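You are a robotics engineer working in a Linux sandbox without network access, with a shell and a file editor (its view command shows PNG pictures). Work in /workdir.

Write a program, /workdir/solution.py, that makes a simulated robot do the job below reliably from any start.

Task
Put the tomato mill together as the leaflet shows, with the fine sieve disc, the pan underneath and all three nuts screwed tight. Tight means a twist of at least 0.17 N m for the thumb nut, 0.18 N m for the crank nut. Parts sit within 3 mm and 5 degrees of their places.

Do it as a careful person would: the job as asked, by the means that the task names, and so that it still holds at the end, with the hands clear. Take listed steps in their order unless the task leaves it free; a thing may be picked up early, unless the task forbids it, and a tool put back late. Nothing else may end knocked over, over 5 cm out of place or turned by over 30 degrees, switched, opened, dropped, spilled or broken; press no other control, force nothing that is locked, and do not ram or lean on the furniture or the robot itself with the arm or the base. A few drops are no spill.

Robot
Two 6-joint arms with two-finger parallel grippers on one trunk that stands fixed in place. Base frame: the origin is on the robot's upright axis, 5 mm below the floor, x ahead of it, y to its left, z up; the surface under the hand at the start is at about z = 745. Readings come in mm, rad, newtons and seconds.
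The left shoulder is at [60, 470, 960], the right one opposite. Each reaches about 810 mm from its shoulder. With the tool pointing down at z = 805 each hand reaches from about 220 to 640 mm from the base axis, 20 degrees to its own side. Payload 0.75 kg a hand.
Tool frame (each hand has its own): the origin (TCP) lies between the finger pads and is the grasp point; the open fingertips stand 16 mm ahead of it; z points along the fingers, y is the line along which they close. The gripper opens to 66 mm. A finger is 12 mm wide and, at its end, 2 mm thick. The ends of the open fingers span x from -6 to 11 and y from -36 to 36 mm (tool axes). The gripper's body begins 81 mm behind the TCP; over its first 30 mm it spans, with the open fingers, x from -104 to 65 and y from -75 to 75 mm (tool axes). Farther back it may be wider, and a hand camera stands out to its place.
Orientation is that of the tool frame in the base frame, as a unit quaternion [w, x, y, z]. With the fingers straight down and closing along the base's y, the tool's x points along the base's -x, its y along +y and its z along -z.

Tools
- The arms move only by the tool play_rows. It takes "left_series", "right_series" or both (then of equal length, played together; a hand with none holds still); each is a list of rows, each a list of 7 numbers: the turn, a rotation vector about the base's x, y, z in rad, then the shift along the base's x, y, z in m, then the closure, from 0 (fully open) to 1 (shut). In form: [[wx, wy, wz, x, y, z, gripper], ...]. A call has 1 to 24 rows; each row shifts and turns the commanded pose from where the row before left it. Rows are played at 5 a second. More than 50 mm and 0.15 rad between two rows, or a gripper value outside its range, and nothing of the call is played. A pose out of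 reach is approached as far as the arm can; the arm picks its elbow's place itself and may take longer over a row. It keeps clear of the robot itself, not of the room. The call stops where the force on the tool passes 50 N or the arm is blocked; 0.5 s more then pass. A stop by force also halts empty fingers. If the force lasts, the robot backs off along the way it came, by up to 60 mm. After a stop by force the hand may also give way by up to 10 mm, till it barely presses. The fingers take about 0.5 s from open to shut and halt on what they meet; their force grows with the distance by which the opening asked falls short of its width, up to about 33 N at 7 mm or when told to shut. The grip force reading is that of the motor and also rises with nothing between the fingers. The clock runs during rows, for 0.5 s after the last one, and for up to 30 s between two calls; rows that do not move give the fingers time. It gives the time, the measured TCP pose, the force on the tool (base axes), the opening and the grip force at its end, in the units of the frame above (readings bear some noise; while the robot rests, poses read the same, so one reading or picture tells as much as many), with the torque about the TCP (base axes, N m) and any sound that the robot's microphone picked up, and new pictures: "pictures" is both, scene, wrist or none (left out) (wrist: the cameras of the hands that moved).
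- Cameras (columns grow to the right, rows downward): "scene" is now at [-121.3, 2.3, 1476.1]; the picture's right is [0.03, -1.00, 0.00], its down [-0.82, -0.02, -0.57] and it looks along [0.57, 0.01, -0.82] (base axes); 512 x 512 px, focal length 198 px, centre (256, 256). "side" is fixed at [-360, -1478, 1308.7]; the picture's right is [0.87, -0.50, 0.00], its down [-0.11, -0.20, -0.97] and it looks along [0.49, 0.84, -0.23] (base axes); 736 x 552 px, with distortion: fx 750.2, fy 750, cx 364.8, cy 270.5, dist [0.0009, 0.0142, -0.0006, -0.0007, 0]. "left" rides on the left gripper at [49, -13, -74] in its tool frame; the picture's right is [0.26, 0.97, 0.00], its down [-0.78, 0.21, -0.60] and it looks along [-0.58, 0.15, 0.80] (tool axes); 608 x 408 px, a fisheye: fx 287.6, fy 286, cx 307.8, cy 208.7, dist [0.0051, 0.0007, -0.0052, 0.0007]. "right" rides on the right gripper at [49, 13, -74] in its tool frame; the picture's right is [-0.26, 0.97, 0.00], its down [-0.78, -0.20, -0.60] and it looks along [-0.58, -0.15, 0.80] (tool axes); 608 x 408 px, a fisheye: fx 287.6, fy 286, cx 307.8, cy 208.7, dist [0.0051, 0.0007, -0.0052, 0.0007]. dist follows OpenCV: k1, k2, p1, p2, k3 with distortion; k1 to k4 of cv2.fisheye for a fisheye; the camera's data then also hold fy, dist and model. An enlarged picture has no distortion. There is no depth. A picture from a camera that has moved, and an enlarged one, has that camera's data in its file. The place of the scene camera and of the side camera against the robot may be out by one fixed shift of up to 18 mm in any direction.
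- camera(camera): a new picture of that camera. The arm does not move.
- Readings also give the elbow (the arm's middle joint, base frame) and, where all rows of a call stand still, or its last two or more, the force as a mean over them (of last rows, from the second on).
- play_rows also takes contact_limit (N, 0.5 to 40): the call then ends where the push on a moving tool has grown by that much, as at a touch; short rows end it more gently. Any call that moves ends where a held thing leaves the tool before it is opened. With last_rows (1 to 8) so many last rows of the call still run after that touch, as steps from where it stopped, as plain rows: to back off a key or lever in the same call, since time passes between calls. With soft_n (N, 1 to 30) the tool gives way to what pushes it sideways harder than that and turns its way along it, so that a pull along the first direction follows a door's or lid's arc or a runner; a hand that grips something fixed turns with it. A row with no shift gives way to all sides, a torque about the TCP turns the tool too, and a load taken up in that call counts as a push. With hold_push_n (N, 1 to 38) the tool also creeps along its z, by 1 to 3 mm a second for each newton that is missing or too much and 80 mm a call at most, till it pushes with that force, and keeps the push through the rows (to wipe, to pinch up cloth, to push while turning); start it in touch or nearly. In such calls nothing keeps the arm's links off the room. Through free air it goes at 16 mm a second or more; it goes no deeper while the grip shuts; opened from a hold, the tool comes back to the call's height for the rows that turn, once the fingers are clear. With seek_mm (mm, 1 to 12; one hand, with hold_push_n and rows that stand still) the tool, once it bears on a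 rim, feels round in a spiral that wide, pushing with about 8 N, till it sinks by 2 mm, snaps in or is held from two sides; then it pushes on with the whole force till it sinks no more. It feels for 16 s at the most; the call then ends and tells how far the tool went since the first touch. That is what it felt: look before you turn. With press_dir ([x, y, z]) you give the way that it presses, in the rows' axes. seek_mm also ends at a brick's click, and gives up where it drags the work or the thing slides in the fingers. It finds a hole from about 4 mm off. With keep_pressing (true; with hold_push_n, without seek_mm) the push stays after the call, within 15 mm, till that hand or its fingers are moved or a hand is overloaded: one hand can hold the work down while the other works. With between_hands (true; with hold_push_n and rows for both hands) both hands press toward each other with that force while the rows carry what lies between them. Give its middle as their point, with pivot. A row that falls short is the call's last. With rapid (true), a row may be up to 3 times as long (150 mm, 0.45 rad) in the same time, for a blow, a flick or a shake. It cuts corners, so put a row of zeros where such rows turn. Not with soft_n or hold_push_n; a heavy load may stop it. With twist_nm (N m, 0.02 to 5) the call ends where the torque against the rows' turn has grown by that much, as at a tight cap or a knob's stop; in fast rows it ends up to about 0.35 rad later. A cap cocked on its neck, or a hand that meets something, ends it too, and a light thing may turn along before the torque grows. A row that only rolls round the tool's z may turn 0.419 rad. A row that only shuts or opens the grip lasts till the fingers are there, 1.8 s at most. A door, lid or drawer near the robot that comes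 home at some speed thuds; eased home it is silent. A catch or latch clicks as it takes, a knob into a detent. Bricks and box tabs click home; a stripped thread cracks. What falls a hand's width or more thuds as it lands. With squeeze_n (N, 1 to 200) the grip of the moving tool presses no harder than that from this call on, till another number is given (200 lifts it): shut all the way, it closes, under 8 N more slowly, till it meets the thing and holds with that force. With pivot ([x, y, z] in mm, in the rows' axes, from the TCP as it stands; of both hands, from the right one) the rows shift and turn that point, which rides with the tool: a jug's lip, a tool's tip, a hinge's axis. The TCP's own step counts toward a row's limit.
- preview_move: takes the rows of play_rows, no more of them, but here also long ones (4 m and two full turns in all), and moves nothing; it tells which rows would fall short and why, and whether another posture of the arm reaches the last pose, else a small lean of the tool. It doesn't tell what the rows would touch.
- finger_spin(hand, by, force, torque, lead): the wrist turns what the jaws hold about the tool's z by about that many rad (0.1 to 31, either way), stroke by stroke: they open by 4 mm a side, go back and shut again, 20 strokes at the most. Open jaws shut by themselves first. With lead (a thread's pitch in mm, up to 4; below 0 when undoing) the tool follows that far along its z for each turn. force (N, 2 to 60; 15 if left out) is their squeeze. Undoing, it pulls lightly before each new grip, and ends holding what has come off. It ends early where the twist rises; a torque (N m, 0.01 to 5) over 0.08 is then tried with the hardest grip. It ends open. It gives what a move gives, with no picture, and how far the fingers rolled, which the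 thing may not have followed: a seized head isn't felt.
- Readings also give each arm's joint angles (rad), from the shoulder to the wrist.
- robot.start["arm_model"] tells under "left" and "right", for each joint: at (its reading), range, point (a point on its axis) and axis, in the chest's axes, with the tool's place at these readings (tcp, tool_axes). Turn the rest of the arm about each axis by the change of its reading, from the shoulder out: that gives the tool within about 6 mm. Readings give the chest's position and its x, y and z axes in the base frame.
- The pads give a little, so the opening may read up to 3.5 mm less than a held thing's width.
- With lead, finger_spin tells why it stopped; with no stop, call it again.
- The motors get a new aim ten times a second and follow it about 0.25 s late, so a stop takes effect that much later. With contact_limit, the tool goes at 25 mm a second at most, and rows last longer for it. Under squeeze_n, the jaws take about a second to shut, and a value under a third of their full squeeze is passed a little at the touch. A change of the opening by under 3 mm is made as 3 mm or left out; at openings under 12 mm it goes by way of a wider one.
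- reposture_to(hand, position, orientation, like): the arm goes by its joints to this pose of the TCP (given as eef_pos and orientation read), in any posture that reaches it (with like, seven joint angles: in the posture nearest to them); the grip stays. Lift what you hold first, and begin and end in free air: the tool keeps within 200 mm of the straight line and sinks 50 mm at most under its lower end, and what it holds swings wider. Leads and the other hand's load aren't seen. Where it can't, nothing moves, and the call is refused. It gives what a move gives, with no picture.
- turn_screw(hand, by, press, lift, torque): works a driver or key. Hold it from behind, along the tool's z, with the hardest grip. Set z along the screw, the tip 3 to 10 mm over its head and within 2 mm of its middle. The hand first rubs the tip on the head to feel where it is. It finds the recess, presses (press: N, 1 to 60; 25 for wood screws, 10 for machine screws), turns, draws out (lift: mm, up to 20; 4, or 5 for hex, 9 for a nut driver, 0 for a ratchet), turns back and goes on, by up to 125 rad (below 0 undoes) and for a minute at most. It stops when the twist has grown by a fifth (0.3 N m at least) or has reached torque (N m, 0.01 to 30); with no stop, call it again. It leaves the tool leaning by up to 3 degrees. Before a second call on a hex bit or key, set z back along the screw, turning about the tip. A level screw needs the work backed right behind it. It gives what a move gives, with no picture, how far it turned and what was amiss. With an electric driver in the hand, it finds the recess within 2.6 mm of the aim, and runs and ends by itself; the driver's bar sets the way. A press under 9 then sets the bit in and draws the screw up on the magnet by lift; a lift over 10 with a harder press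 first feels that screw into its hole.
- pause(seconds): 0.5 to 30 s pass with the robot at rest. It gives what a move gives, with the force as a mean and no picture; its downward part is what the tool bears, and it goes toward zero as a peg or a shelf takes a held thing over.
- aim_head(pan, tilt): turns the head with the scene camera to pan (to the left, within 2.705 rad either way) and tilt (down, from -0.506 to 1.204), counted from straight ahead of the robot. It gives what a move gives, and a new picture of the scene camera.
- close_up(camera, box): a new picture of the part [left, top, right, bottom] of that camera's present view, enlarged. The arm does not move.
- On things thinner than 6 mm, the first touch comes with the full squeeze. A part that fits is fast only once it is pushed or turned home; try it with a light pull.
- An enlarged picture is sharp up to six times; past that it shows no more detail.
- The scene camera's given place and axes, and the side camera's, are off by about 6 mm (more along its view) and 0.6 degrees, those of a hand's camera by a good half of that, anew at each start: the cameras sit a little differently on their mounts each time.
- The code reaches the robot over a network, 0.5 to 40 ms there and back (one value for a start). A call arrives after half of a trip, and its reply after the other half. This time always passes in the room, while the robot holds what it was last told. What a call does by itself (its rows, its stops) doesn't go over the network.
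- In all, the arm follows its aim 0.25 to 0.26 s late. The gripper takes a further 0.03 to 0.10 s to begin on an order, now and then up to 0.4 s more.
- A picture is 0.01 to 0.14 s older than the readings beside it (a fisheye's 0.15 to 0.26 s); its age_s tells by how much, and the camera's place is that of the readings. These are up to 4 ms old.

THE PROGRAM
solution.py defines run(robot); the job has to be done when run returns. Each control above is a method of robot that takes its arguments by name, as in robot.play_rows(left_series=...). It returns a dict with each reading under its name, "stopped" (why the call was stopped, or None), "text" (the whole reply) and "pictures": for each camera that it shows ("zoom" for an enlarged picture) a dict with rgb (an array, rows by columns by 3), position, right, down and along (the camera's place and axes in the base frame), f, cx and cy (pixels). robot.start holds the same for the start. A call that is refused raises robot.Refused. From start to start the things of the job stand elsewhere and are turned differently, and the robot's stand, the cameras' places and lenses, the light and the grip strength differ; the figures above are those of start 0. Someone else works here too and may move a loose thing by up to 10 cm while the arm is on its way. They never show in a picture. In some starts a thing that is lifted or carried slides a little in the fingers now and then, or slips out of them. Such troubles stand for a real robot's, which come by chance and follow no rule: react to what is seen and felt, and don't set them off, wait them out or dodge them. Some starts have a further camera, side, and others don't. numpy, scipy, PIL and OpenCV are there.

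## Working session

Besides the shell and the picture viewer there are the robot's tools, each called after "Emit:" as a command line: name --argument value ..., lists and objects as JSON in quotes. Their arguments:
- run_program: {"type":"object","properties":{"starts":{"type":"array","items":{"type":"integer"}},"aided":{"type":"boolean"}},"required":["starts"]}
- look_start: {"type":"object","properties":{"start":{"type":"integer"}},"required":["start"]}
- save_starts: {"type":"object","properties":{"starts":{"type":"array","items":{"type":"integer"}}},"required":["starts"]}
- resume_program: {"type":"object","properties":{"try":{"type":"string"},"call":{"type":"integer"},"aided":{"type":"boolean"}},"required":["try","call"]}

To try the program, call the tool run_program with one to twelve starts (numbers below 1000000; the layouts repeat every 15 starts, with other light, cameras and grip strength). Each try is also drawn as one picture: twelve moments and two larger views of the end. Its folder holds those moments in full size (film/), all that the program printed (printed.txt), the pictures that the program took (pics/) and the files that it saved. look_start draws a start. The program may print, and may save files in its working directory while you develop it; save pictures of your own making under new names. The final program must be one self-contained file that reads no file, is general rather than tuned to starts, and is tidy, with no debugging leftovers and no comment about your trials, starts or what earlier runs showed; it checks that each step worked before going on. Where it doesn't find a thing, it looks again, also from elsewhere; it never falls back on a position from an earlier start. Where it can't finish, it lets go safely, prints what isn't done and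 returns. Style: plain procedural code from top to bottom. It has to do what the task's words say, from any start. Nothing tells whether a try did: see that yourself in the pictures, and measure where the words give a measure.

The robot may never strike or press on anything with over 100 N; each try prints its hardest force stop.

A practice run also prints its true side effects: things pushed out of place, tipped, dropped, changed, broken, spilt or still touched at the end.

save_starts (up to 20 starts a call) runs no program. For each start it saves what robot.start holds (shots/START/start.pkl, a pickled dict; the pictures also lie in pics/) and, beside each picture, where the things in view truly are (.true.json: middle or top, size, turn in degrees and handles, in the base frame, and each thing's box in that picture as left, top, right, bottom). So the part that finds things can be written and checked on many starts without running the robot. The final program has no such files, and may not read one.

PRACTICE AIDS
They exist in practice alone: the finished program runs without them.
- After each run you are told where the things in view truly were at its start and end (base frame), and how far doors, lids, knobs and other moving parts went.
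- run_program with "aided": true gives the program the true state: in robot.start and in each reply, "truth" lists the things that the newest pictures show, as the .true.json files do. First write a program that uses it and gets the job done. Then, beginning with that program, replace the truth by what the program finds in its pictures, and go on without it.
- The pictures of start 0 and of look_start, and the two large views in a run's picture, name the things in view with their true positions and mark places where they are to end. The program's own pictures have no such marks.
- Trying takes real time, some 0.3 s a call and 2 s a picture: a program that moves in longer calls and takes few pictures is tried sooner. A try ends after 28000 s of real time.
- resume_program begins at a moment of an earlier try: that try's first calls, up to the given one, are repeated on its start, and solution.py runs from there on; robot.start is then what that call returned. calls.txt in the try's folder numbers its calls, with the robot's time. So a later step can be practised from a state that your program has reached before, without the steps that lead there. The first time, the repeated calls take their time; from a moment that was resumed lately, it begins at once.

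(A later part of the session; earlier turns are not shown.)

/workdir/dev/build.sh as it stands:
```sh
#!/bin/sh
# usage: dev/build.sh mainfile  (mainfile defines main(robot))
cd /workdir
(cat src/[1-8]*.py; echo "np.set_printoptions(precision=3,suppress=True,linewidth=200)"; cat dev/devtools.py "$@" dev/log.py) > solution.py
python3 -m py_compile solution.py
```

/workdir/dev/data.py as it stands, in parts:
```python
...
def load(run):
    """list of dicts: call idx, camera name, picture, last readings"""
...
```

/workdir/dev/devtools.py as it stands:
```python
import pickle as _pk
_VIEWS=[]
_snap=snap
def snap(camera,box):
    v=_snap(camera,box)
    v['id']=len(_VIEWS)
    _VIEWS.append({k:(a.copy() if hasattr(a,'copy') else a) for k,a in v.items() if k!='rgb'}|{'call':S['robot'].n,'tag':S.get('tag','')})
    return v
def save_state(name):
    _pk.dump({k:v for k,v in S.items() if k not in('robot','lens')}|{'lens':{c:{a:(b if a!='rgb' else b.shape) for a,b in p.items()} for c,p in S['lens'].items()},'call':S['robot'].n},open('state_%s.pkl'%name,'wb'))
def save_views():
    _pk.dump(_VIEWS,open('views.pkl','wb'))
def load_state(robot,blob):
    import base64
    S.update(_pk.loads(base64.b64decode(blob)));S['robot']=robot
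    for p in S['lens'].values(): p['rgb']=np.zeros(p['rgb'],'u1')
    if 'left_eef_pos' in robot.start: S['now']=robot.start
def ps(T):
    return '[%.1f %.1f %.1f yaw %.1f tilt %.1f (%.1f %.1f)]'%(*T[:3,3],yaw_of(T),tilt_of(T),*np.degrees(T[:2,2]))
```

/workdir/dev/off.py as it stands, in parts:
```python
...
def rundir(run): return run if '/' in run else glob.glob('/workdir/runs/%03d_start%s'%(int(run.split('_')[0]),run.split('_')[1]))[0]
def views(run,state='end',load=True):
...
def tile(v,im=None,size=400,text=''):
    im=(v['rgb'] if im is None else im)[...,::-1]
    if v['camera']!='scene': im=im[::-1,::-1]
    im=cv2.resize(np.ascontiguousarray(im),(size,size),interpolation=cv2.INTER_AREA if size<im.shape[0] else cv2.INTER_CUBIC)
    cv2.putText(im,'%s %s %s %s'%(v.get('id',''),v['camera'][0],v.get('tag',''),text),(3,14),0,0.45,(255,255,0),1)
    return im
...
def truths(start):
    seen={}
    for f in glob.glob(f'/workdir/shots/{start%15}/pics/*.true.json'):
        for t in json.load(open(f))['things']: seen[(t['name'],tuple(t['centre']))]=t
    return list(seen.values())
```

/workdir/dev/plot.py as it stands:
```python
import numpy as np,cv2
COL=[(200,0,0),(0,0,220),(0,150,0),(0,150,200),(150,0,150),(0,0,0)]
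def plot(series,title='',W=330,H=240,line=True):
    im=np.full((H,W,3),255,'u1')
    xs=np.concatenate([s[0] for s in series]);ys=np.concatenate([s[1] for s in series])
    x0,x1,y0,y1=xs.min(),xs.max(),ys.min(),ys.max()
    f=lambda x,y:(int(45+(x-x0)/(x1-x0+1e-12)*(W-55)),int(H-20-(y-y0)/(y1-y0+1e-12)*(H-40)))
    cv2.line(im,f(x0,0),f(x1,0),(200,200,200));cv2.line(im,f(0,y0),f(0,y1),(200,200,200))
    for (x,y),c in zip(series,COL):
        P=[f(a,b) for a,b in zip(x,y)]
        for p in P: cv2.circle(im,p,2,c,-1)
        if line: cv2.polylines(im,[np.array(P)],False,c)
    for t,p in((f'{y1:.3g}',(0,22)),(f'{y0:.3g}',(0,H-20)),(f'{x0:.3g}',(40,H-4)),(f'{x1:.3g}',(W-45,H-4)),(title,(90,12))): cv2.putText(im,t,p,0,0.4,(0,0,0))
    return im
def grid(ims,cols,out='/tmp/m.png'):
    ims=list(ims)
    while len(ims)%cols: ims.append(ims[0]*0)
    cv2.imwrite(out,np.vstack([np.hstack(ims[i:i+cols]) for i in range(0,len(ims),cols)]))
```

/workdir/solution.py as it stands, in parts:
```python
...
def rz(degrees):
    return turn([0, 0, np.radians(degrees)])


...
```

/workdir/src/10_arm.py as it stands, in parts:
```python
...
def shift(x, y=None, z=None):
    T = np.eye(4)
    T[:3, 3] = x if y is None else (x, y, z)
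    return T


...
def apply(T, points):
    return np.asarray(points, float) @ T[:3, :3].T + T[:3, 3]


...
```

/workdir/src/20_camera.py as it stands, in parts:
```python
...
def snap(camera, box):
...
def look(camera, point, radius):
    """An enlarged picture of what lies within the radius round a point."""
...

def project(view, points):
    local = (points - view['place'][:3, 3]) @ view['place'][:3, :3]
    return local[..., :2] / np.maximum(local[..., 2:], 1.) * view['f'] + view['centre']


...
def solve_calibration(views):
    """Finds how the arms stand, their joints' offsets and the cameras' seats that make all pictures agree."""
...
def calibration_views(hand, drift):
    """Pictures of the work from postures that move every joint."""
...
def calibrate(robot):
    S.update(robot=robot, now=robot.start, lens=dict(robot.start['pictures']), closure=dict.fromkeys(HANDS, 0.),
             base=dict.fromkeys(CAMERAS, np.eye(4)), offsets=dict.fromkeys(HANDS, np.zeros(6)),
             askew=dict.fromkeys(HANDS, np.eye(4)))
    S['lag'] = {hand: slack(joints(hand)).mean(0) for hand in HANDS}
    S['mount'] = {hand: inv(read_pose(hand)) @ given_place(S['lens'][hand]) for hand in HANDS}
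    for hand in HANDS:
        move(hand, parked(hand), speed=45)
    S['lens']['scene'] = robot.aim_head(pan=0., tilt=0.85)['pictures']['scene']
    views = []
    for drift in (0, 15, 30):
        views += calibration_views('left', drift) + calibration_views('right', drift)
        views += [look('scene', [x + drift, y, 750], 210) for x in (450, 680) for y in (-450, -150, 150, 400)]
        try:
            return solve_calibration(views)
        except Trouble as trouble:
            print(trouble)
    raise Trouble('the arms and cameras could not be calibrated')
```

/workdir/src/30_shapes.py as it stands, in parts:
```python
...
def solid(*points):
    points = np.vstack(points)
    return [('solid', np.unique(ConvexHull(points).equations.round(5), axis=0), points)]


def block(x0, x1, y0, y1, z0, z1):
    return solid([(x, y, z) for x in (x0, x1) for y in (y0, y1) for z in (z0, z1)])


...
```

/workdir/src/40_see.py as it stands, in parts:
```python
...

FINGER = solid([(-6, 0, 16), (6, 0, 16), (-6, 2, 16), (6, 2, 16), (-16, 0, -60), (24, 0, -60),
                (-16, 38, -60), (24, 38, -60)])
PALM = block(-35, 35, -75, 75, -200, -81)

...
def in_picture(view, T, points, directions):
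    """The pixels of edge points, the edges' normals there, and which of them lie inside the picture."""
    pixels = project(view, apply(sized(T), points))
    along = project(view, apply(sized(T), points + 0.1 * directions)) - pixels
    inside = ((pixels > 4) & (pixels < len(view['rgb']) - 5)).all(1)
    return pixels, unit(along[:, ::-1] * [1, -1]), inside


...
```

View /tmp/m.png

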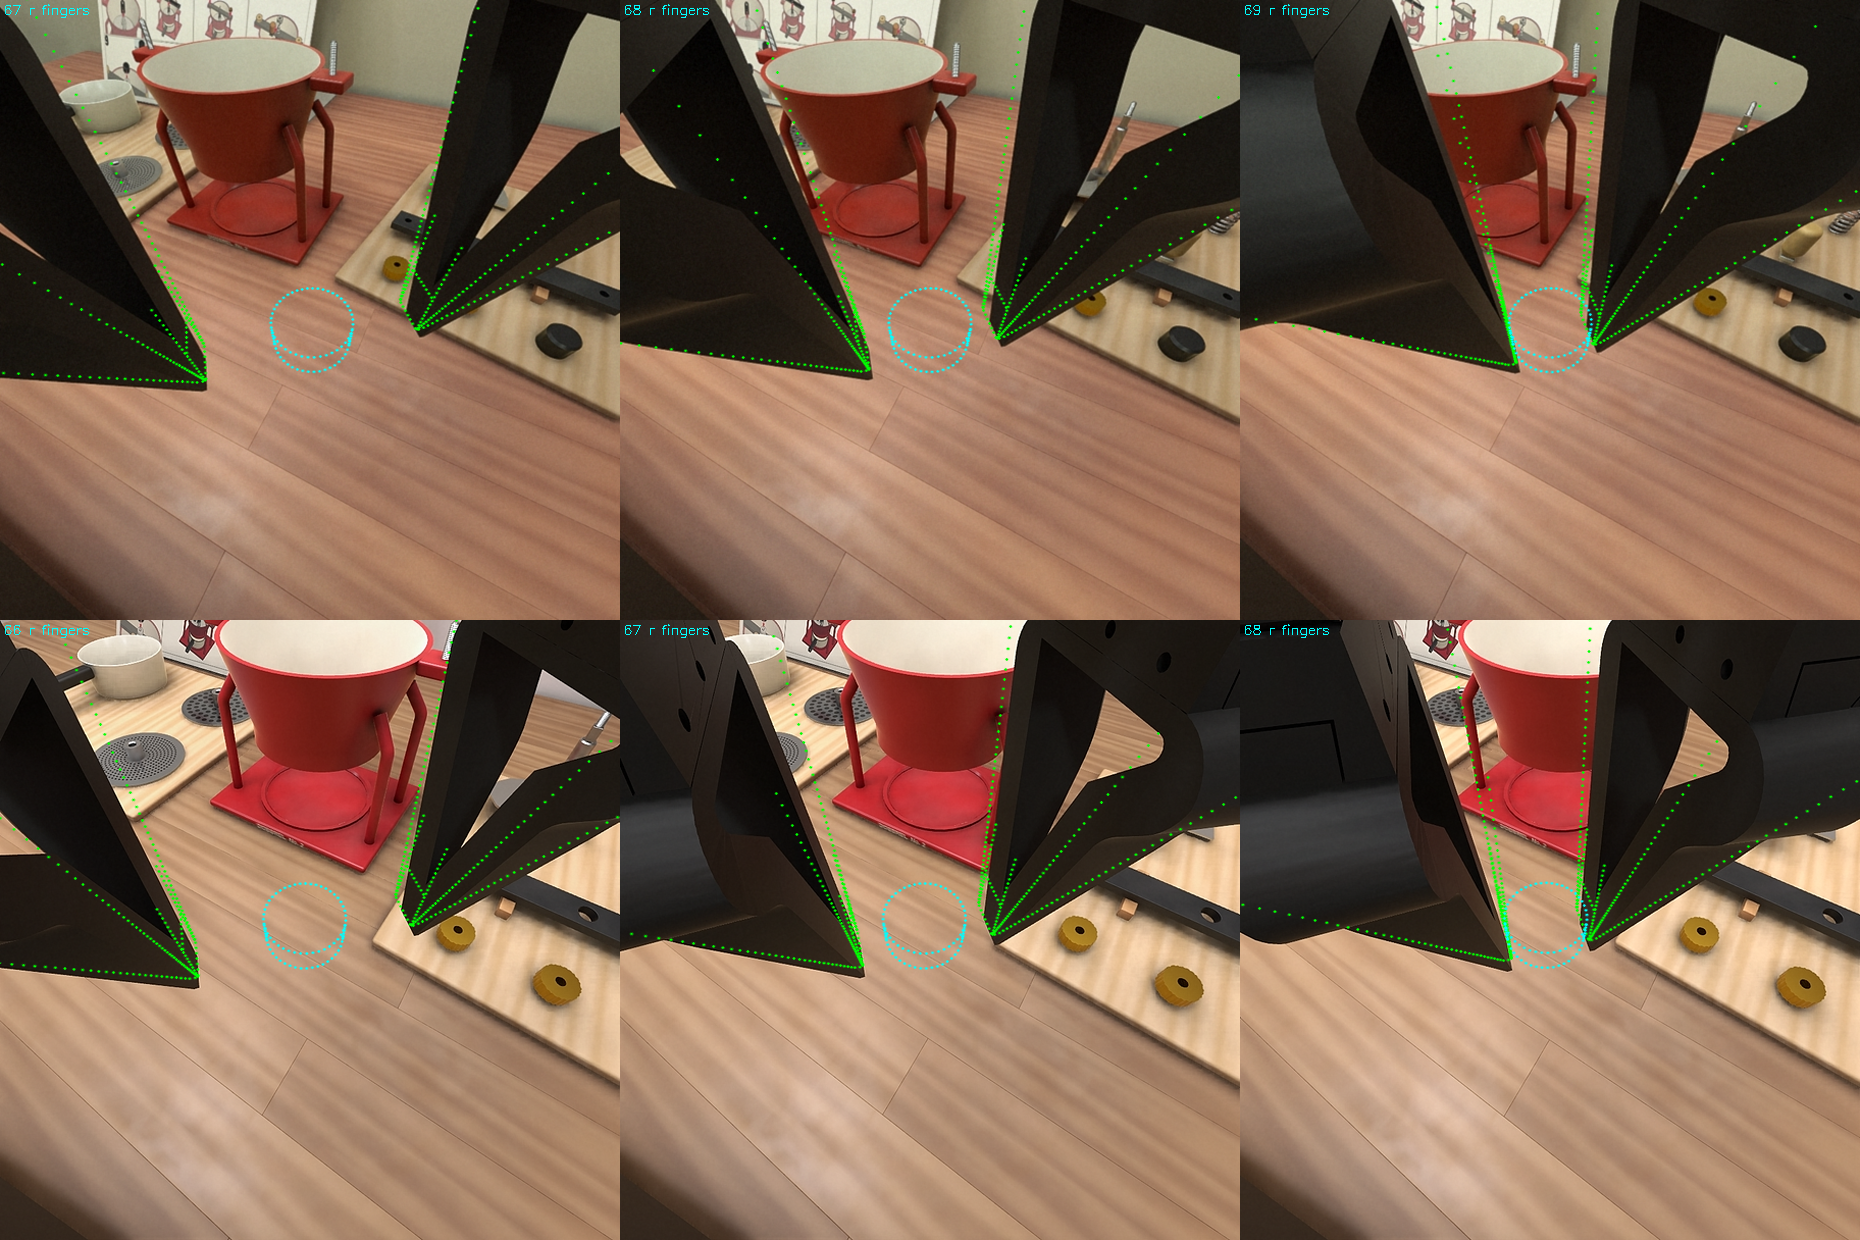

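```bash
cd /workdir && python3 - <<'E'
s=open('src/20_camera.py').read()
s=s.replace('''def project(view, points):''','''def scene_tiles():
    return [snap('scene', [left, top, left + 96, top + 96]) for top in (160, 256) for left in (112, 208, 304)]


def survey():
    """One large picture of the whole table, from enlarged pictures of the scene camera."""
    tiles = scene_tiles()
    return dict(tiles[0], rgb=np.vstack([np.hstack([tile['rgb'] for tile in row]) for row in (tiles[:3], tiles[3:])]))


def project(view, points):''')
s=s.replace('''        views += calibration_views('left', drift) + calibration_views('right', drift)
        views += [look('scene', [x + drift, y, 750], 210) for x in (450, 680) for y in (-450, -150, 150, 400)]
        try:
            return solve_calibration(views)''','''        views += calibration_views('left', drift) + calibration_views('right', drift)
        try:
            return solve_calibration(views + scene_tiles())''')
open('src/20_camera.py','w').write(s)
s=open('src/40_see.py').read()
s=s.replace("(pixels < len(view['rgb']) - 5)","(pixels < np.subtract(view['rgb'].shape[1::-1], 5))")
s=s.replace("""FINGER = solid([(-6, 0, 16), (6, 0, 16), (-6, 2, 16), (6, 2, 16), (-16, 0, -60), (24, 0, -60),
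                (-16, 38, -60), (24, 38, -60)])
PALM = block(-35, 35, -75, 75, -200, -81)""","""FINGER = solid([(-4.2, 0, 16), (8.4, 0, 16), (-4.2, 2, 16), (8.4, 2, 16), (-15, 0, -60), (24, 0, -60),
                (-15, 38, -60), (24, 38, -60)])
PALM = block(-35, 35, -75, 75, -200, -81)""")
open('src/40_see.py','w').write(s)
E
cat > dev/e6.py <<'E'
def main(robot):
    calibrate(robot)
    save_state('calib')
E
dev/build.sh dev/e6.py; python3 - <<'E'
exec(open('/workdir/dev/off.py').read())
import glob,json
for s in range(20):
    seen={}
    for f in glob.glob(f'/workdir/shots/{s}/pics/*.true.json'):
        for t in json.load(open(f))['things']: seen[(t['name'],tuple(t['centre']))]=t
    T=list(seen.values())
    out=[]
    for t in T:
        if t['name'] in('pan board','crank board'):
            P=shift(*t['centre'])@rz(t['yaw']);a,b=np.array(t['size'][:2])/2
            out.append((t['name'][:3],apply(P,[(a,-b,0),(-a,-b,0)])[:,:2].round().astype(int).tolist()))
        if t['name']=='mill frame': out.append(('mill',t['centre'][:2],t['yaw']+90))
    print(s,sorted(out),[(t['name'],t['tilt']) for t in T if t['tilt']>1])
E
```

```text
0 [('cra', [[397, -338], [434, -104]]), ('mill', [499.0, 21.0], 1.0)] []
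1 [('cra', [[411, -290], [431, -51]]), ('mill', [609.0, 85.0], 6.0)] []Traceback (most recent call last):
  File "<stdin>", line 14, in <module>
KeyError: 'tilt'
```

Emit:
run_program --starts '[0,1,2,3,4,5,6,7]' --aided true

```text
start 0: the program ran to its end; ended at 67 s after 51 calls; force stops 0; side effects: none; picture: runs/010_start0/film.png
truly, at the start (base frame, mm): mill frame middle [499.0, 21.0, 828.0], turned -89.0 degrees; catch pan middle [554.0, 367.0, 778.0], turned -89.0 degrees; fine sieve disc middle [475.0, 216.0, 765.0], turned -89.0 degrees; paddle rotor middle [616.0, -200.0, 809.0], turned -99.0 degrees; coil spring middle [619.0, -335.0, 771.0], turned -99.0 degrees; cross bar middle [510.0, -236.0, 768.0], turned -99.0 degrees; crank middle [578.0, -290.0, 774.0], turned -99.0 degrees; thumb nut middle [460.0, -156.0, 761.0], turned -99.0 degrees; thumb nut middle [449.0, -222.0, 761.0], turned -99.0 degrees; crank nut middle [438.0, -292.0, 763.0], turned -99.0 degrees; crank board middle [542.0, -241.0, 758.0], turned -99.0 degrees
truly, at the end (base frame, mm): mill frame middle [499.0, 21.0, 828.0], turned -89.0 degrees; catch pan middle [554.0, 367.0, 778.0], turned -89.0 degrees; fine sieve disc middle [475.0, 216.0, 765.0], turned -89.0 degrees; paddle rotor middle [616.0, -200.0, 809.0], turned -99.0 degrees; coil spring middle [619.0, -335.0, 771.0], turned -99.0 degrees; cross bar middle [510.0, -236.0, 768.0], turned -99.0 degrees; crank middle [578.0, -290.0, 774.0], turned -99.0 degrees; thumb nut middle [460.0, -156.0, 761.0], turned -99.0 degrees; thumb nut middle [449.0, -222.0, 761.0], turned -99.0 degrees; crank nut middle [438.0, -292.0, 763.0], turned -99.0 degrees; checked towel middle [517.0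, -588.0, 767.0], its own corners [[489.0, -580.0, 746.0], [610.0, -531.0, 746.0], [622.0, -621.0, 746.0], [375.0, -690.0, 746.0]], 23% lying open; pan board middle [541.0, 292.0, 750.0], turned -89.0 degrees
calib 142 [-0.083 -0.026] 744.4934537937783 [[-0.002 -0.     0.01  -2.384  6.702 -1.44 ]
 [ 0.     0.001 -0.001 -4.931  2.924 -1.066]
 [ 0.003  0.001  0.001  0.244  0.636 -4.323]
 [-0.     0.002 -0.011 -0.039 -0.033  0.032]
 [ 0.    -0.002 -0.001 -0.012 -0.018  0.007]
 [-0.001  0.005  0.005 -2.185  0.966 -3.148]
 [ 0.001  0.003  0.002 -0.179 -3.294  9.925]]
real 156 cpu 29

start 1: the program ran to its end; ended at 67 s after 51 calls; force stops 0; side effects: none; picture: runs/010_start1/film.png
truly, at the start (base frame, mm): mill frame middle [609.0, 85.0, 830.0], turned -84.0 degrees; catch pan middle [565.0, 436.0, 778.0], turned -86.0 degrees; fine sieve disc middle [487.0, 281.0, 765.0], turned -86.0 degrees; paddle rotor middle [621.0, -135.0, 811.0], turned -95.0 degrees; coil spring middle [633.0, -271.0, 773.0], turned -95.0 degrees; cross bar middle [516.0, -178.0, 770.0], turned -95.0 degrees; crank middle [588.0, -228.0, 775.0], turned -95.0 degrees; thumb nut middle [461.0, -101.0, 763.0], turned -95.0 degrees; thumb nut middle [455.0, -168.0, 763.0], turned -95.0 degrees; crank nut middle [448.0, -240.0, 764.0], turned -95.0 degrees; crank board middle [550.0, -182.0, 760.0], turned -95.0 degrees
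truly, at the end (base frame, mm): mill frame middle [609.0, 85.0, 830.0], turned -84.0 degrees; catch pan middle [565.0, 436.0, 778.0], turned -86.0 degrees; fine sieve disc middle [487.0, 281.0, 765.0], turned -86.0 degrees; paddle rotor middle [621.0, -135.0, 811.0], turned -95.0 degrees; coil spring middle [633.0, -271.0, 773.0], turned -95.0 degrees; cross bar middle [516.0, -178.0, 770.0], turned -95.0 degrees; crank middle [588.0, -228.0, 775.0], turned -95.0 degrees; thumb nut middle [461.0, -101.0, 763.0], turned -95.0 degrees; thumb nut middle [455.0, -168.0, 763.0], turned -95.0 degrees; crank nut middle [448.0, -240.0, 764.0], turned -95.0 degrees; checked towel middle [578.0, -519.0, 769.0], its own corners [[549.0, -513.0, 747.0], [668.0, -457.0, 747.0], [684.0, -547.0, 747.0], [442.0, -629.0, 748.0]], 23% lying open; pan board middle [554.0, 360.0, 751.0], turned -86.0 degrees
calib 128 [0.167 0.079] 745.4832271076913 [[-0.004  0.001  0.013  7.047  4.894 -0.331]
 [-0.    -0.001  0.002 -7.818 -1.319  0.234]
 [ 0.008 -0.006  0.003 13.627  4.914 -8.865]
 [-0.    -0.002 -0.002 -0.044  0.004  0.046]
 [-0.    -0.002  0.005 -0.008 -0.044 -0.003]
 [-0.002 -0.001  0.001 -1.227  1.442 -2.628]
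 [ 0.005 -0.005 -0.004  1.11  -0.183 -1.565]]
real 154 cpu 28

start 2: the program ran to its end; ended at 68 s after 51 calls; force stops 0; side effects: none; picture: runs/010_start2/film.png
truly, at the start (base frame, mm): mill frame middle [585.0, 72.0, 816.0], turned -92.0 degrees; catch pan middle [546.0, 431.0, 766.0], turned -86.0 degrees; fine sieve disc middle [469.0, 276.0, 753.0], turned -86.0 degrees; paddle rotor middle [627.0, -131.0, 798.0], turned -81.0 degrees; coil spring middle [672.0, -258.0, 760.0], turned -81.0 degrees; cross bar middle [538.0, -198.0, 757.0], turned -81.0 degrees; crank middle [619.0, -228.0, 763.0], turned -81.0 degrees; thumb nut middle [466.0, -138.0, 750.0], turned -81.0 degrees; thumb nut middle [476.0, -204.0, 750.0], turned -81.0 degrees; crank nut middle [488.0, -274.0, 752.0], turned -81.0 degrees; crank board middle [571.0, -193.0, 747.0], turned -81.0 degrees; pan board middle [535.0, 355.0, 739.0], turned -86.0 degrees; coarse sieve disc middle [613.0, 285.0, 755.0], turned -86.0 degrees; checked towel middle [558.0, -524.0, 756.0], its own corners [[529.0, -518.0, 735.0], [648.0, -462.0, 735.0], [664.0, -551.0, 735.0], [421.0, -633.0, 735.0]], 23% lying open
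truly, at the end (base frame, mm): mill frame middle [585.0, 72.0, 816.0], turned -92.0 degrees; catch pan middle [546.0, 431.0, 766.0], turned -86.0 degrees; fine sieve disc middle [469.0, 276.0, 753.0], turned -86.0 degrees; paddle rotor middle [627.0, -131.0, 798.0], turned -81.0 degrees; coil spring middle [672.0, -258.0, 760.0], turned -81.0 degrees; cross bar middle [538.0, -198.0, 757.0], turned -81.0 degrees; crank middle [619.0, -228.0, 763.0], turned -81.0 degrees; thumb nut middle [466.0, -138.0, 750.0], turned -81.0 degrees; thumb nut middle [476.0, -204.0, 750.0], turned -81.0 degrees; crank nut middle [488.0, -274.0, 752.0], turned -81.0 degrees; checked towel middle [558.0, -524.0, 756.0], its own corners [[529.0, -518.0, 735.0], [648.0, -462.0, 735.0], [664.0, -551.0, 735.0], [421.0, -633.0, 735.0]], 23% lying open; pan board middle [535.0, 355.0, 739.0], turned -86.0 degrees
calib 124 [0.047 0.025] 734.3754909471676 [[  0.003  -0.009  -0.006   0.066  -5.728   2.059]
 [ -0.002   0.002   0.013 -13.274   4.137  -2.538]
 [ -0.004   0.     -0.003   7.346  -9.63   -3.423]
 [ -0.      0.006  -0.      0.02    0.008  -0.041]
 [ -0.     -0.005  -0.     -0.038  -0.033   0.014]
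 [  0.004   0.003   0.001   2.18    1.652  -1.204]
 [ -0.002   0.009   0.006  -0.884  -0.254   6.521]]
real 149 cpu 27

start 3: the program ran to its end; ended at 68 s after 51 calls; force stops 0; side effects: none; picture: runs/010_start3/film.png
truly, at the start (base frame, mm): mill frame middle [519.0, 35.0, 818.0], turned -90.0 degrees; catch pan middle [561.0, 381.0, 766.0], turned -90.0 degrees; fine sieve disc middle [475.0, 242.0, 753.0], turned -90.0 degrees; paddle rotor middle [567.0, -179.0, 799.0], turned -89.0 degrees; coil spring middle [593.0, -313.0, 761.0], turned -89.0 degrees; cross bar middle [467.0, -233.0, 758.0], turned -89.0 degrees; crank middle [544.0, -275.0, 763.0], turned -89.0 degrees; thumb nut middle [404.0, -162.0, 751.0], turned -89.0 degrees; thumb nut middle [405.0, -229.0, 751.0], turned -89.0 degrees; crank nut middle [406.0, -301.0, 752.0], turned -89.0 degrees; crank board middle [501.0, -233.0, 748.0], turned -89.0 degrees; coarse sieve disc middle [618.0, 241.0, 755.0], turned -90.0 degrees; pan board middle [546.0, 311.0, 739.0], turned -90.0 degrees
truly, at the end (base frame, mm): mill frame middle [519.0, 35.0, 818.0], turned -90.0 degrees; catch pan middle [561.0, 381.0, 766.0], turned -90.0 degrees; fine sieve disc middle [475.0, 242.0, 753.0], turned -90.0 degrees; paddle rotor middle [567.0, -179.0, 799.0], turned -89.0 degrees; coil spring middle [593.0, -313.0, 761.0], turned -89.0 degrees; cross bar middle [467.0, -233.0, 758.0], turned -89.0 degrees; crank middle [544.0, -275.0, 763.0], turned -89.0 degrees; thumb nut middle [404.0, -162.0, 751.0], turned -89.0 degrees; thumb nut middle [405.0, -229.0, 751.0], turned -89.0 degrees; crank nut middle [406.0, -301.0, 752.0], turned -89.0 degrees; checked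 towel middle [509.0, -568.0, 757.0], its own corners [[481.0, -560.0, 736.0], [603.0, -512.0, 736.0], [613.0, -602.0, 736.0], [366.0, -668.0, 736.0]], 23% lying open; pan board middle [546.0, 311.0, 739.0], turned -90.0 degrees
calib 141 [ 0.231 -0.018] 734.3401012526874 [[ 0.002  0.003 -0.007 -7.021 -2.038 -3.094]
 [ 0.001 -0.    -0.003  5.528 -0.287 -0.726]
 [ 0.006 -0.004  0.013  4.367  8.954 -5.841]
 [-0.    -0.005 -0.002  0.026 -0.006  0.027]
 [-0.    -0.003  0.001  0.012  0.021  0.014]
 [ 0.001 -0.002 -0.001 -0.706  2.957 -0.696]
 [-0.002  0.001  0.002 -3.15   0.565 -0.724]]
real 168 cpu 33

start 4: the program ran to its end; ended at 67 s after 51 calls; force stops 0; side effects: none; picture: runs/010_start4/film.png
truly, at the start (base frame, mm): mill frame middle [618.0, 81.0, 823.0], turned -104.0 degrees; catch pan middle [629.0, 423.0, 772.0], turned -96.0 degrees; fine sieve disc middle [538.0, 290.0, 759.0], turned -96.0 degrees; paddle rotor middle [613.0, -138.0, 804.0], turned -91.0 degrees; coil spring middle [634.0, -271.0, 766.0], turned -91.0 degrees; cross bar middle [512.0, -189.0, 763.0], turned -91.0 degrees; crank middle [587.0, -233.0, 769.0], turned -91.0 degrees; thumb nut middle [452.0, -117.0, 756.0], turned -91.0 degrees; thumb nut middle [451.0, -183.0, 756.0], turned -91.0 degrees; crank nut middle [449.0, -254.0, 758.0], turned -91.0 degrees; crank board middle [545.0, -189.0, 753.0], turned -91.0 degrees; checked towel middle [484.0, -517.0, 762.0], its own corners [[457.0, -506.0, 741.0], [583.0, -471.0, 741.0], [584.0, -562.0, 741.0], [331.0, -602.0, 741.0]], 23% lying open
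truly, at the end (base frame, mm): mill frame middle [618.0, 81.0, 823.0], turned -104.0 degrees; catch pan middle [629.0, 423.0, 772.0], turned -96.0 degrees; fine sieve disc middle [538.0, 290.0, 759.0], turned -96.0 degrees; paddle rotor middle [613.0, -138.0, 804.0], turned -91.0 degrees; coil spring middle [634.0, -271.0, 766.0], turned -91.0 degrees; cross bar middle [512.0, -189.0, 763.0], turned -91.0 degrees; crank middle [587.0, -233.0, 769.0], turned -91.0 degrees; thumb nut middle [452.0, -117.0, 756.0], turned -91.0 degrees; thumb nut middle [451.0, -183.0, 756.0], turned -91.0 degrees; crank nut middle [449.0, -254.0, 758.0], turned -91.0 degrees; checked towel middle [484.0, -517.0, 762.0], its own corners [[457.0, -506.0, 741.0], [583.0, -471.0, 741.0], [584.0, -562.0, 741.0], [331.0, -602.0, 741.0]], 23% lying open
calib 139 [-0.425  0.04 ] 739.019624856293 [[ -0.001   0.01    0.01   -3.967   7.282  -1.831]
 [ -0.      0.007  -0.005   4.297  -0.623  -0.601]
 [  0.007  -0.01   -0.007   1.081   7.764 -11.963]
 [ -0.     -0.001  -0.004  -0.027  -0.035   0.065]
 [  0.     -0.     -0.      0.016   0.012   0.016]
 [  0.005  -0.      0.001  -2.41    1.196   1.236]
 [ -0.001   0.003   0.002   1.45   -2.428   0.438]]
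real 157 cpu 31

start 5: the program ran to its end; ended at 67 s after 51 calls; force stops 0; side effects: none; picture: runs/010_start5/film.png
truly, at the start (base frame, mm): mill frame middle [523.0, -68.0, 823.0], turned -98.0 degrees; catch pan middle [605.0, 281.0, 770.0], turned -99.0 degrees; fine sieve disc middle [496.0, 143.0, 756.0], turned -99.0 degrees; paddle rotor middle [564.0, -278.0, 804.0], turned -101.0 degrees; coil spring middle [563.0, -419.0, 765.0], turned -101.0 degrees; cross bar middle [452.0, -312.0, 761.0], turned -101.0 degrees; crank middle [521.0, -370.0, 767.0], turned -101.0 degrees; thumb nut middle [403.0, -227.0, 754.0], turned -101.0 degrees; thumb nut middle [390.0, -295.0, 754.0], turned -101.0 degrees; crank nut middle [376.0, -368.0, 756.0], turned -101.0 degrees; crank board middle [486.0, -318.0, 751.0], turned -101.0 degrees; checked towel middle [416.0, -657.0, 759.0], its own corners [[389.0, -645.0, 738.0], [517.0, -616.0, 738.0], [513.0, -706.0, 738.0], [259.0, -735.0, 738.0]], 23% lying open
truly, at the end (base frame, mm): mill frame middle [523.0, -68.0, 823.0], turned -98.0 degrees; catch pan middle [605.0, 281.0, 770.0], turned -99.0 degrees; fine sieve disc middle [496.0, 143.0, 756.0], turned -99.0 degrees; paddle rotor middle [564.0, -278.0, 804.0], turned -101.0 degrees; coil spring middle [563.0, -419.0, 765.0], turned -101.0 degrees; cross bar middle [452.0, -312.0, 761.0], turned -101.0 degrees; crank middle [521.0, -370.0, 767.0], turned -101.0 degrees; thumb nut middle [403.0, -227.0, 754.0], turned -101.0 degrees; thumb nut middle [390.0, -295.0, 754.0], turned -101.0 degrees; crank nut middle [376.0, -368.0, 756.0], turned -101.0 degrees; checked towel middle [416.0, -657.0, 759.0], its own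 corners [[389.0, -645.0, 738.0], [517.0, -616.0, 738.0], [513.0, -706.0, 738.0], [259.0, -735.0, 738.0]], 23% lying open; crank board middle [486.0, -318.0, 751.0], turned -101.0 degrees
calib 150 [0.044 0.032] 737.4631957145386 [[  0.006  -0.002  -0.018  -5.906 -15.791  -0.671]
 [ -0.011  -0.004   0.019 -22.274   1.937  -2.018]
 [ -0.007   0.006   0.008   4.9    -8.375 -11.496]
 [  0.     -0.002   0.006   0.07    0.015  -0.018]
 [ -0.      0.      0.005  -0.049  -0.091   0.031]
 [  0.001  -0.003  -0.003   1.089   1.157  -7.655]
 [ -0.004  -0.      0.      0.024  -0.959  -7.56 ]]
real 152 cpu 27

start 6: the program ran to its end; ended at 66 s after 51 calls; force stops 0; side effects: none; picture: runs/010_start6/film.png
truly, at the start (base frame, mm): mill frame middle [572.0, 63.0, 821.0], turned -85.0 degrees; catch pan middle [559.0, 423.0, 770.0], turned -86.0 degrees; fine sieve disc middle [488.0, 265.0, 757.0], turned -86.0 degrees; paddle rotor middle [624.0, -128.0, 802.0], turned -79.0 degrees; coil spring middle [674.0, -254.0, 764.0], turned -79.0 degrees; cross bar middle [536.0, -199.0, 761.0], turned -79.0 degrees; crank middle [619.0, -226.0, 767.0], turned -79.0 degrees; thumb nut middle [461.0, -142.0, 754.0], turned -79.0 degrees; thumb nut middle [474.0, -207.0, 754.0], turned -79.0 degrees; crank nut middle [489.0, -277.0, 756.0], turned -79.0 degrees; pan board middle [550.0, 346.0, 743.0], turned -86.0 degrees; coarse sieve disc middle [625.0, 274.0, 759.0], turned -86.0 degrees
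truly, at the end (base frame, mm): mill frame middle [572.0, 63.0, 821.0], turned -85.0 degrees; catch pan middle [559.0, 423.0, 770.0], turned -86.0 degrees; fine sieve disc middle [488.0, 265.0, 757.0], turned -86.0 degrees; paddle rotor middle [624.0, -128.0, 802.0], turned -79.0 degrees; coil spring middle [674.0, -254.0, 764.0], turned -79.0 degrees; cross bar middle [536.0, -199.0, 761.0], turned -79.0 degrees; crank middle [619.0, -226.0, 767.0], turned -79.0 degrees; thumb nut middle [461.0, -142.0, 754.0], turned -79.0 degrees; thumb nut middle [474.0, -207.0, 754.0], turned -79.0 degrees; crank nut middle [489.0, -277.0, 756.0], turned -79.0 degrees; checked towel middle [579.0, -534.0, 760.0], its own corners [[550.0, -528.0, 739.0], [668.0, -471.0, 739.0], [685.0, -560.0, 739.0], [443.0, -644.0, 739.0]], 23% lying open; pan board middle [550.0, 346.0, 743.0], turned -86.0 degrees
calib 142 [-0.347  0.073] 737.4594572617193 [[ -0.001  -0.      0.008   5.817   4.949   2.547]
 [  0.      0.01   -0.004   0.367  -1.054  -5.166]
 [ -0.005   0.001  -0.     -8.685   0.927  -1.758]
 [  0.      0.005  -0.001  -0.034   0.003   0.   ]
 [  0.     -0.006  -0.007   0.005   0.017   0.043]
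 [  0.002   0.004   0.004  -2.638   0.204 -10.14 ]
 [  0.002   0.      0.001  -1.386  -2.899  -2.574]]
real 162 cpu 36

start 7: the program ran to its end; ended at 67 s after 51 calls; force stops 0; side effects: none; picture: runs/010_start7/film.png
truly, at the start (base frame, mm): mill frame middle [491.0, 132.0, 821.0], turned -80.0 degrees; catch pan middle [461.0, 503.0, 770.0], turned -77.0 degrees; fine sieve disc middle [414.0, 330.0, 757.0], turned -77.0 degrees; paddle rotor middle [634.0, -29.0, 802.0], turned -77.0 degrees; coil spring middle [686.0, -153.0, 765.0], turned -77.0 degrees; cross bar middle [548.0, -102.0, 761.0], turned -77.0 degrees; crank middle [631.0, -127.0, 767.0], turned -77.0 degrees; thumb nut middle [473.0, -46.0, 755.0], turned -77.0 degrees; thumb nut middle [487.0, -111.0, 755.0], turned -77.0 degrees; crank nut middle [503.0, -180.0, 756.0], turned -77.0 degrees; pan board middle [465.0, 423.0, 743.0], turned -77.0 degrees; coarse sieve disc middle [552.0, 361.0, 759.0], turned -77.0 degrees
truly, at the end (base frame, mm): mill frame middle [491.0, 132.0, 821.0], turned -80.0 degrees; catch pan middle [461.0, 503.0, 770.0], turned -77.0 degrees; fine sieve disc middle [414.0, 330.0, 757.0], turned -77.0 degrees; paddle rotor middle [634.0, -29.0, 802.0], turned -77.0 degrees; coil spring middle [686.0, -153.0, 765.0], turned -77.0 degrees; cross bar middle [548.0, -102.0, 761.0], turned -77.0 degrees; crank middle [631.0, -127.0, 767.0], turned -77.0 degrees; thumb nut middle [473.0, -46.0, 755.0], turned -77.0 degrees; thumb nut middle [487.0, -111.0, 755.0], turned -77.0 degrees; crank nut middle [503.0, -180.0, 756.0], turned -77.0 degrees; pan board middle [465.0, 423.0, 743.0], turned -77.0 degrees; coarse sieve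 disc middle [552.0, 361.0, 759.0], turned -77.0 degrees; checked towel middle [626.0, -442.0, 761.0], its own corners [[597.0, -441.0, 740.0], [705.0, -367.0, 740.0], [735.0, -453.0, 740.0], [509.0, -572.0, 740.0]], 23% lying open
calib 137 [0.025 0.001] 739.5343594394371 [[ 0.     0.002  0.     3.288 -2.605 -0.982]
 [ 0.001  0.002  0.002 -6.45  -0.566  0.959]
 [ 0.004 -0.006  0.003 -6.462 -4.064 11.182]
 [-0.    -0.     0.001 -0.002  0.015  0.035]
 [-0.     0.002  0.    -0.007 -0.032  0.006]
 [ 0.    -0.    -0.     2.529  1.698 -4.282]
 [ 0.     0.002  0.002 -0.99  -3.026  0.196]]
real 148 cpu 28
```

```bash
cd /workdir && cat >> dev/off.py <<'E'
def stitched(tiles):
    return dict(tiles[0], rgb=np.vstack([np.hstack([t['rgb'] for t in row]) for row in (tiles[:3], tiles[3:6])]))
def log(run): return pickle.load(open(rundir(run)+'/log.pkl','rb'))
E
cat > /tmp/a.py <<'E'
exec(open('dev/off.py').read())
ims=[]
for s in (1,2,4,7):
    V=views('10_%d'%s)
    if s==1: print([(v['f'],v['centre']) for v in V[20:]])
    ims.append(cv2.resize(stitched(V[20:26])['rgb'][...,::-1],None,fx=.62,fy=.62,interpolation=cv2.INTER_AREA))
grid(ims,2)
for s in range(15):
    T=truths(s);out=[]
    for t in T:
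        if t['name'] in('pan board','crank board'):
            P=shift(*t['centre'])@rz(t['yaw']);a,b=np.array(t['size'][:2])/2
            out.append((t['name'][:3],apply(P,[(a,-b,0),(-a,-b,0)])[:,:2].round().astype(int).tolist()))
        if t['name']=='mill frame': out.append(('mill',t['centre'][:2],t['yaw']+90))
    print(s,sorted(out),[(t['name'],t['tilt']) for t in T if t.get('tilt',0)>1])
E
python3 /tmp/a.py
```

```text
[(1267.2, array([767.5, 511.5])), (1267.2, array([255.5, 511.5])), (1267.2, array([-256.5,  511.5])), (1267.2, array([767.5,  -0.5])), (1267.2, array([255.5,  -0.5])), (1267.2, array([-256.5,   -0.5]))]
0 [('cra', [[397, -338], [434, -104]]), ('mill', [499.0, 21.0], 1.0)] []
1 [('cra', [[411, -290], [431, -51]]), ('mill', [609.0, 85.0], 6.0)] []
2 [('cra', [[464, -329], [427, -96]]), ('mill', [585.0, 72.0], -2.0), ('pan', [[404, 200], [384, 490]])] []
3 [('cra', [[374, -355], [369, -115]]), ('mill', [519.0, 35.0], 0.0), ('pan', [[406, 176], [406, 446]])] []
4 [('cra', [[415, -305], [419, -68]]), ('mill', [618.0, 81.0], -14.0)] []
5 [('cra', [[331, -414], [379, -171]]), ('mill', [523.0, -68.0], -8.0)] []
6 [('mill', [572.0, 63.0], 5.0), ('pan', [[426, 189], [405, 484]])] []
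7 [('mill', [491.0, 132.0], 10.0), ('pan', [[366, 243], [296, 542]])] []
8 [('cra', [[392, -374], [405, -132]]), ('mill', [509.0, -12.0], -6.0)] []
9 [('cra', [[417, -316], [409, -77]]), ('mill', [526.0, 62.0], -3.0), ('pan', [[399, 186], [389, 478]])] []
10 [('mill', [547.0, 6.0], 2.0), ('pan', [[436, 136], [446, 423]])] []
11 [('cra', [[365, -360], [395, -123]]), ('mill', [589.0, -2.0], -3.0)] []
12 [('cra', [[407, -311], [416, -66]]), ('mill', [637.0, 63.0], -2.0)] []
13 [('cra', [[419, -289], [402, -45]]), ('mill', [616.0, 108.0], 1.0)] []
14 [('cra', [[456, -317], [448, -82]]), ('mill', [527.0, 67.0], -5.0), ('pan', [[427, 198], [412, 478]])] []
```

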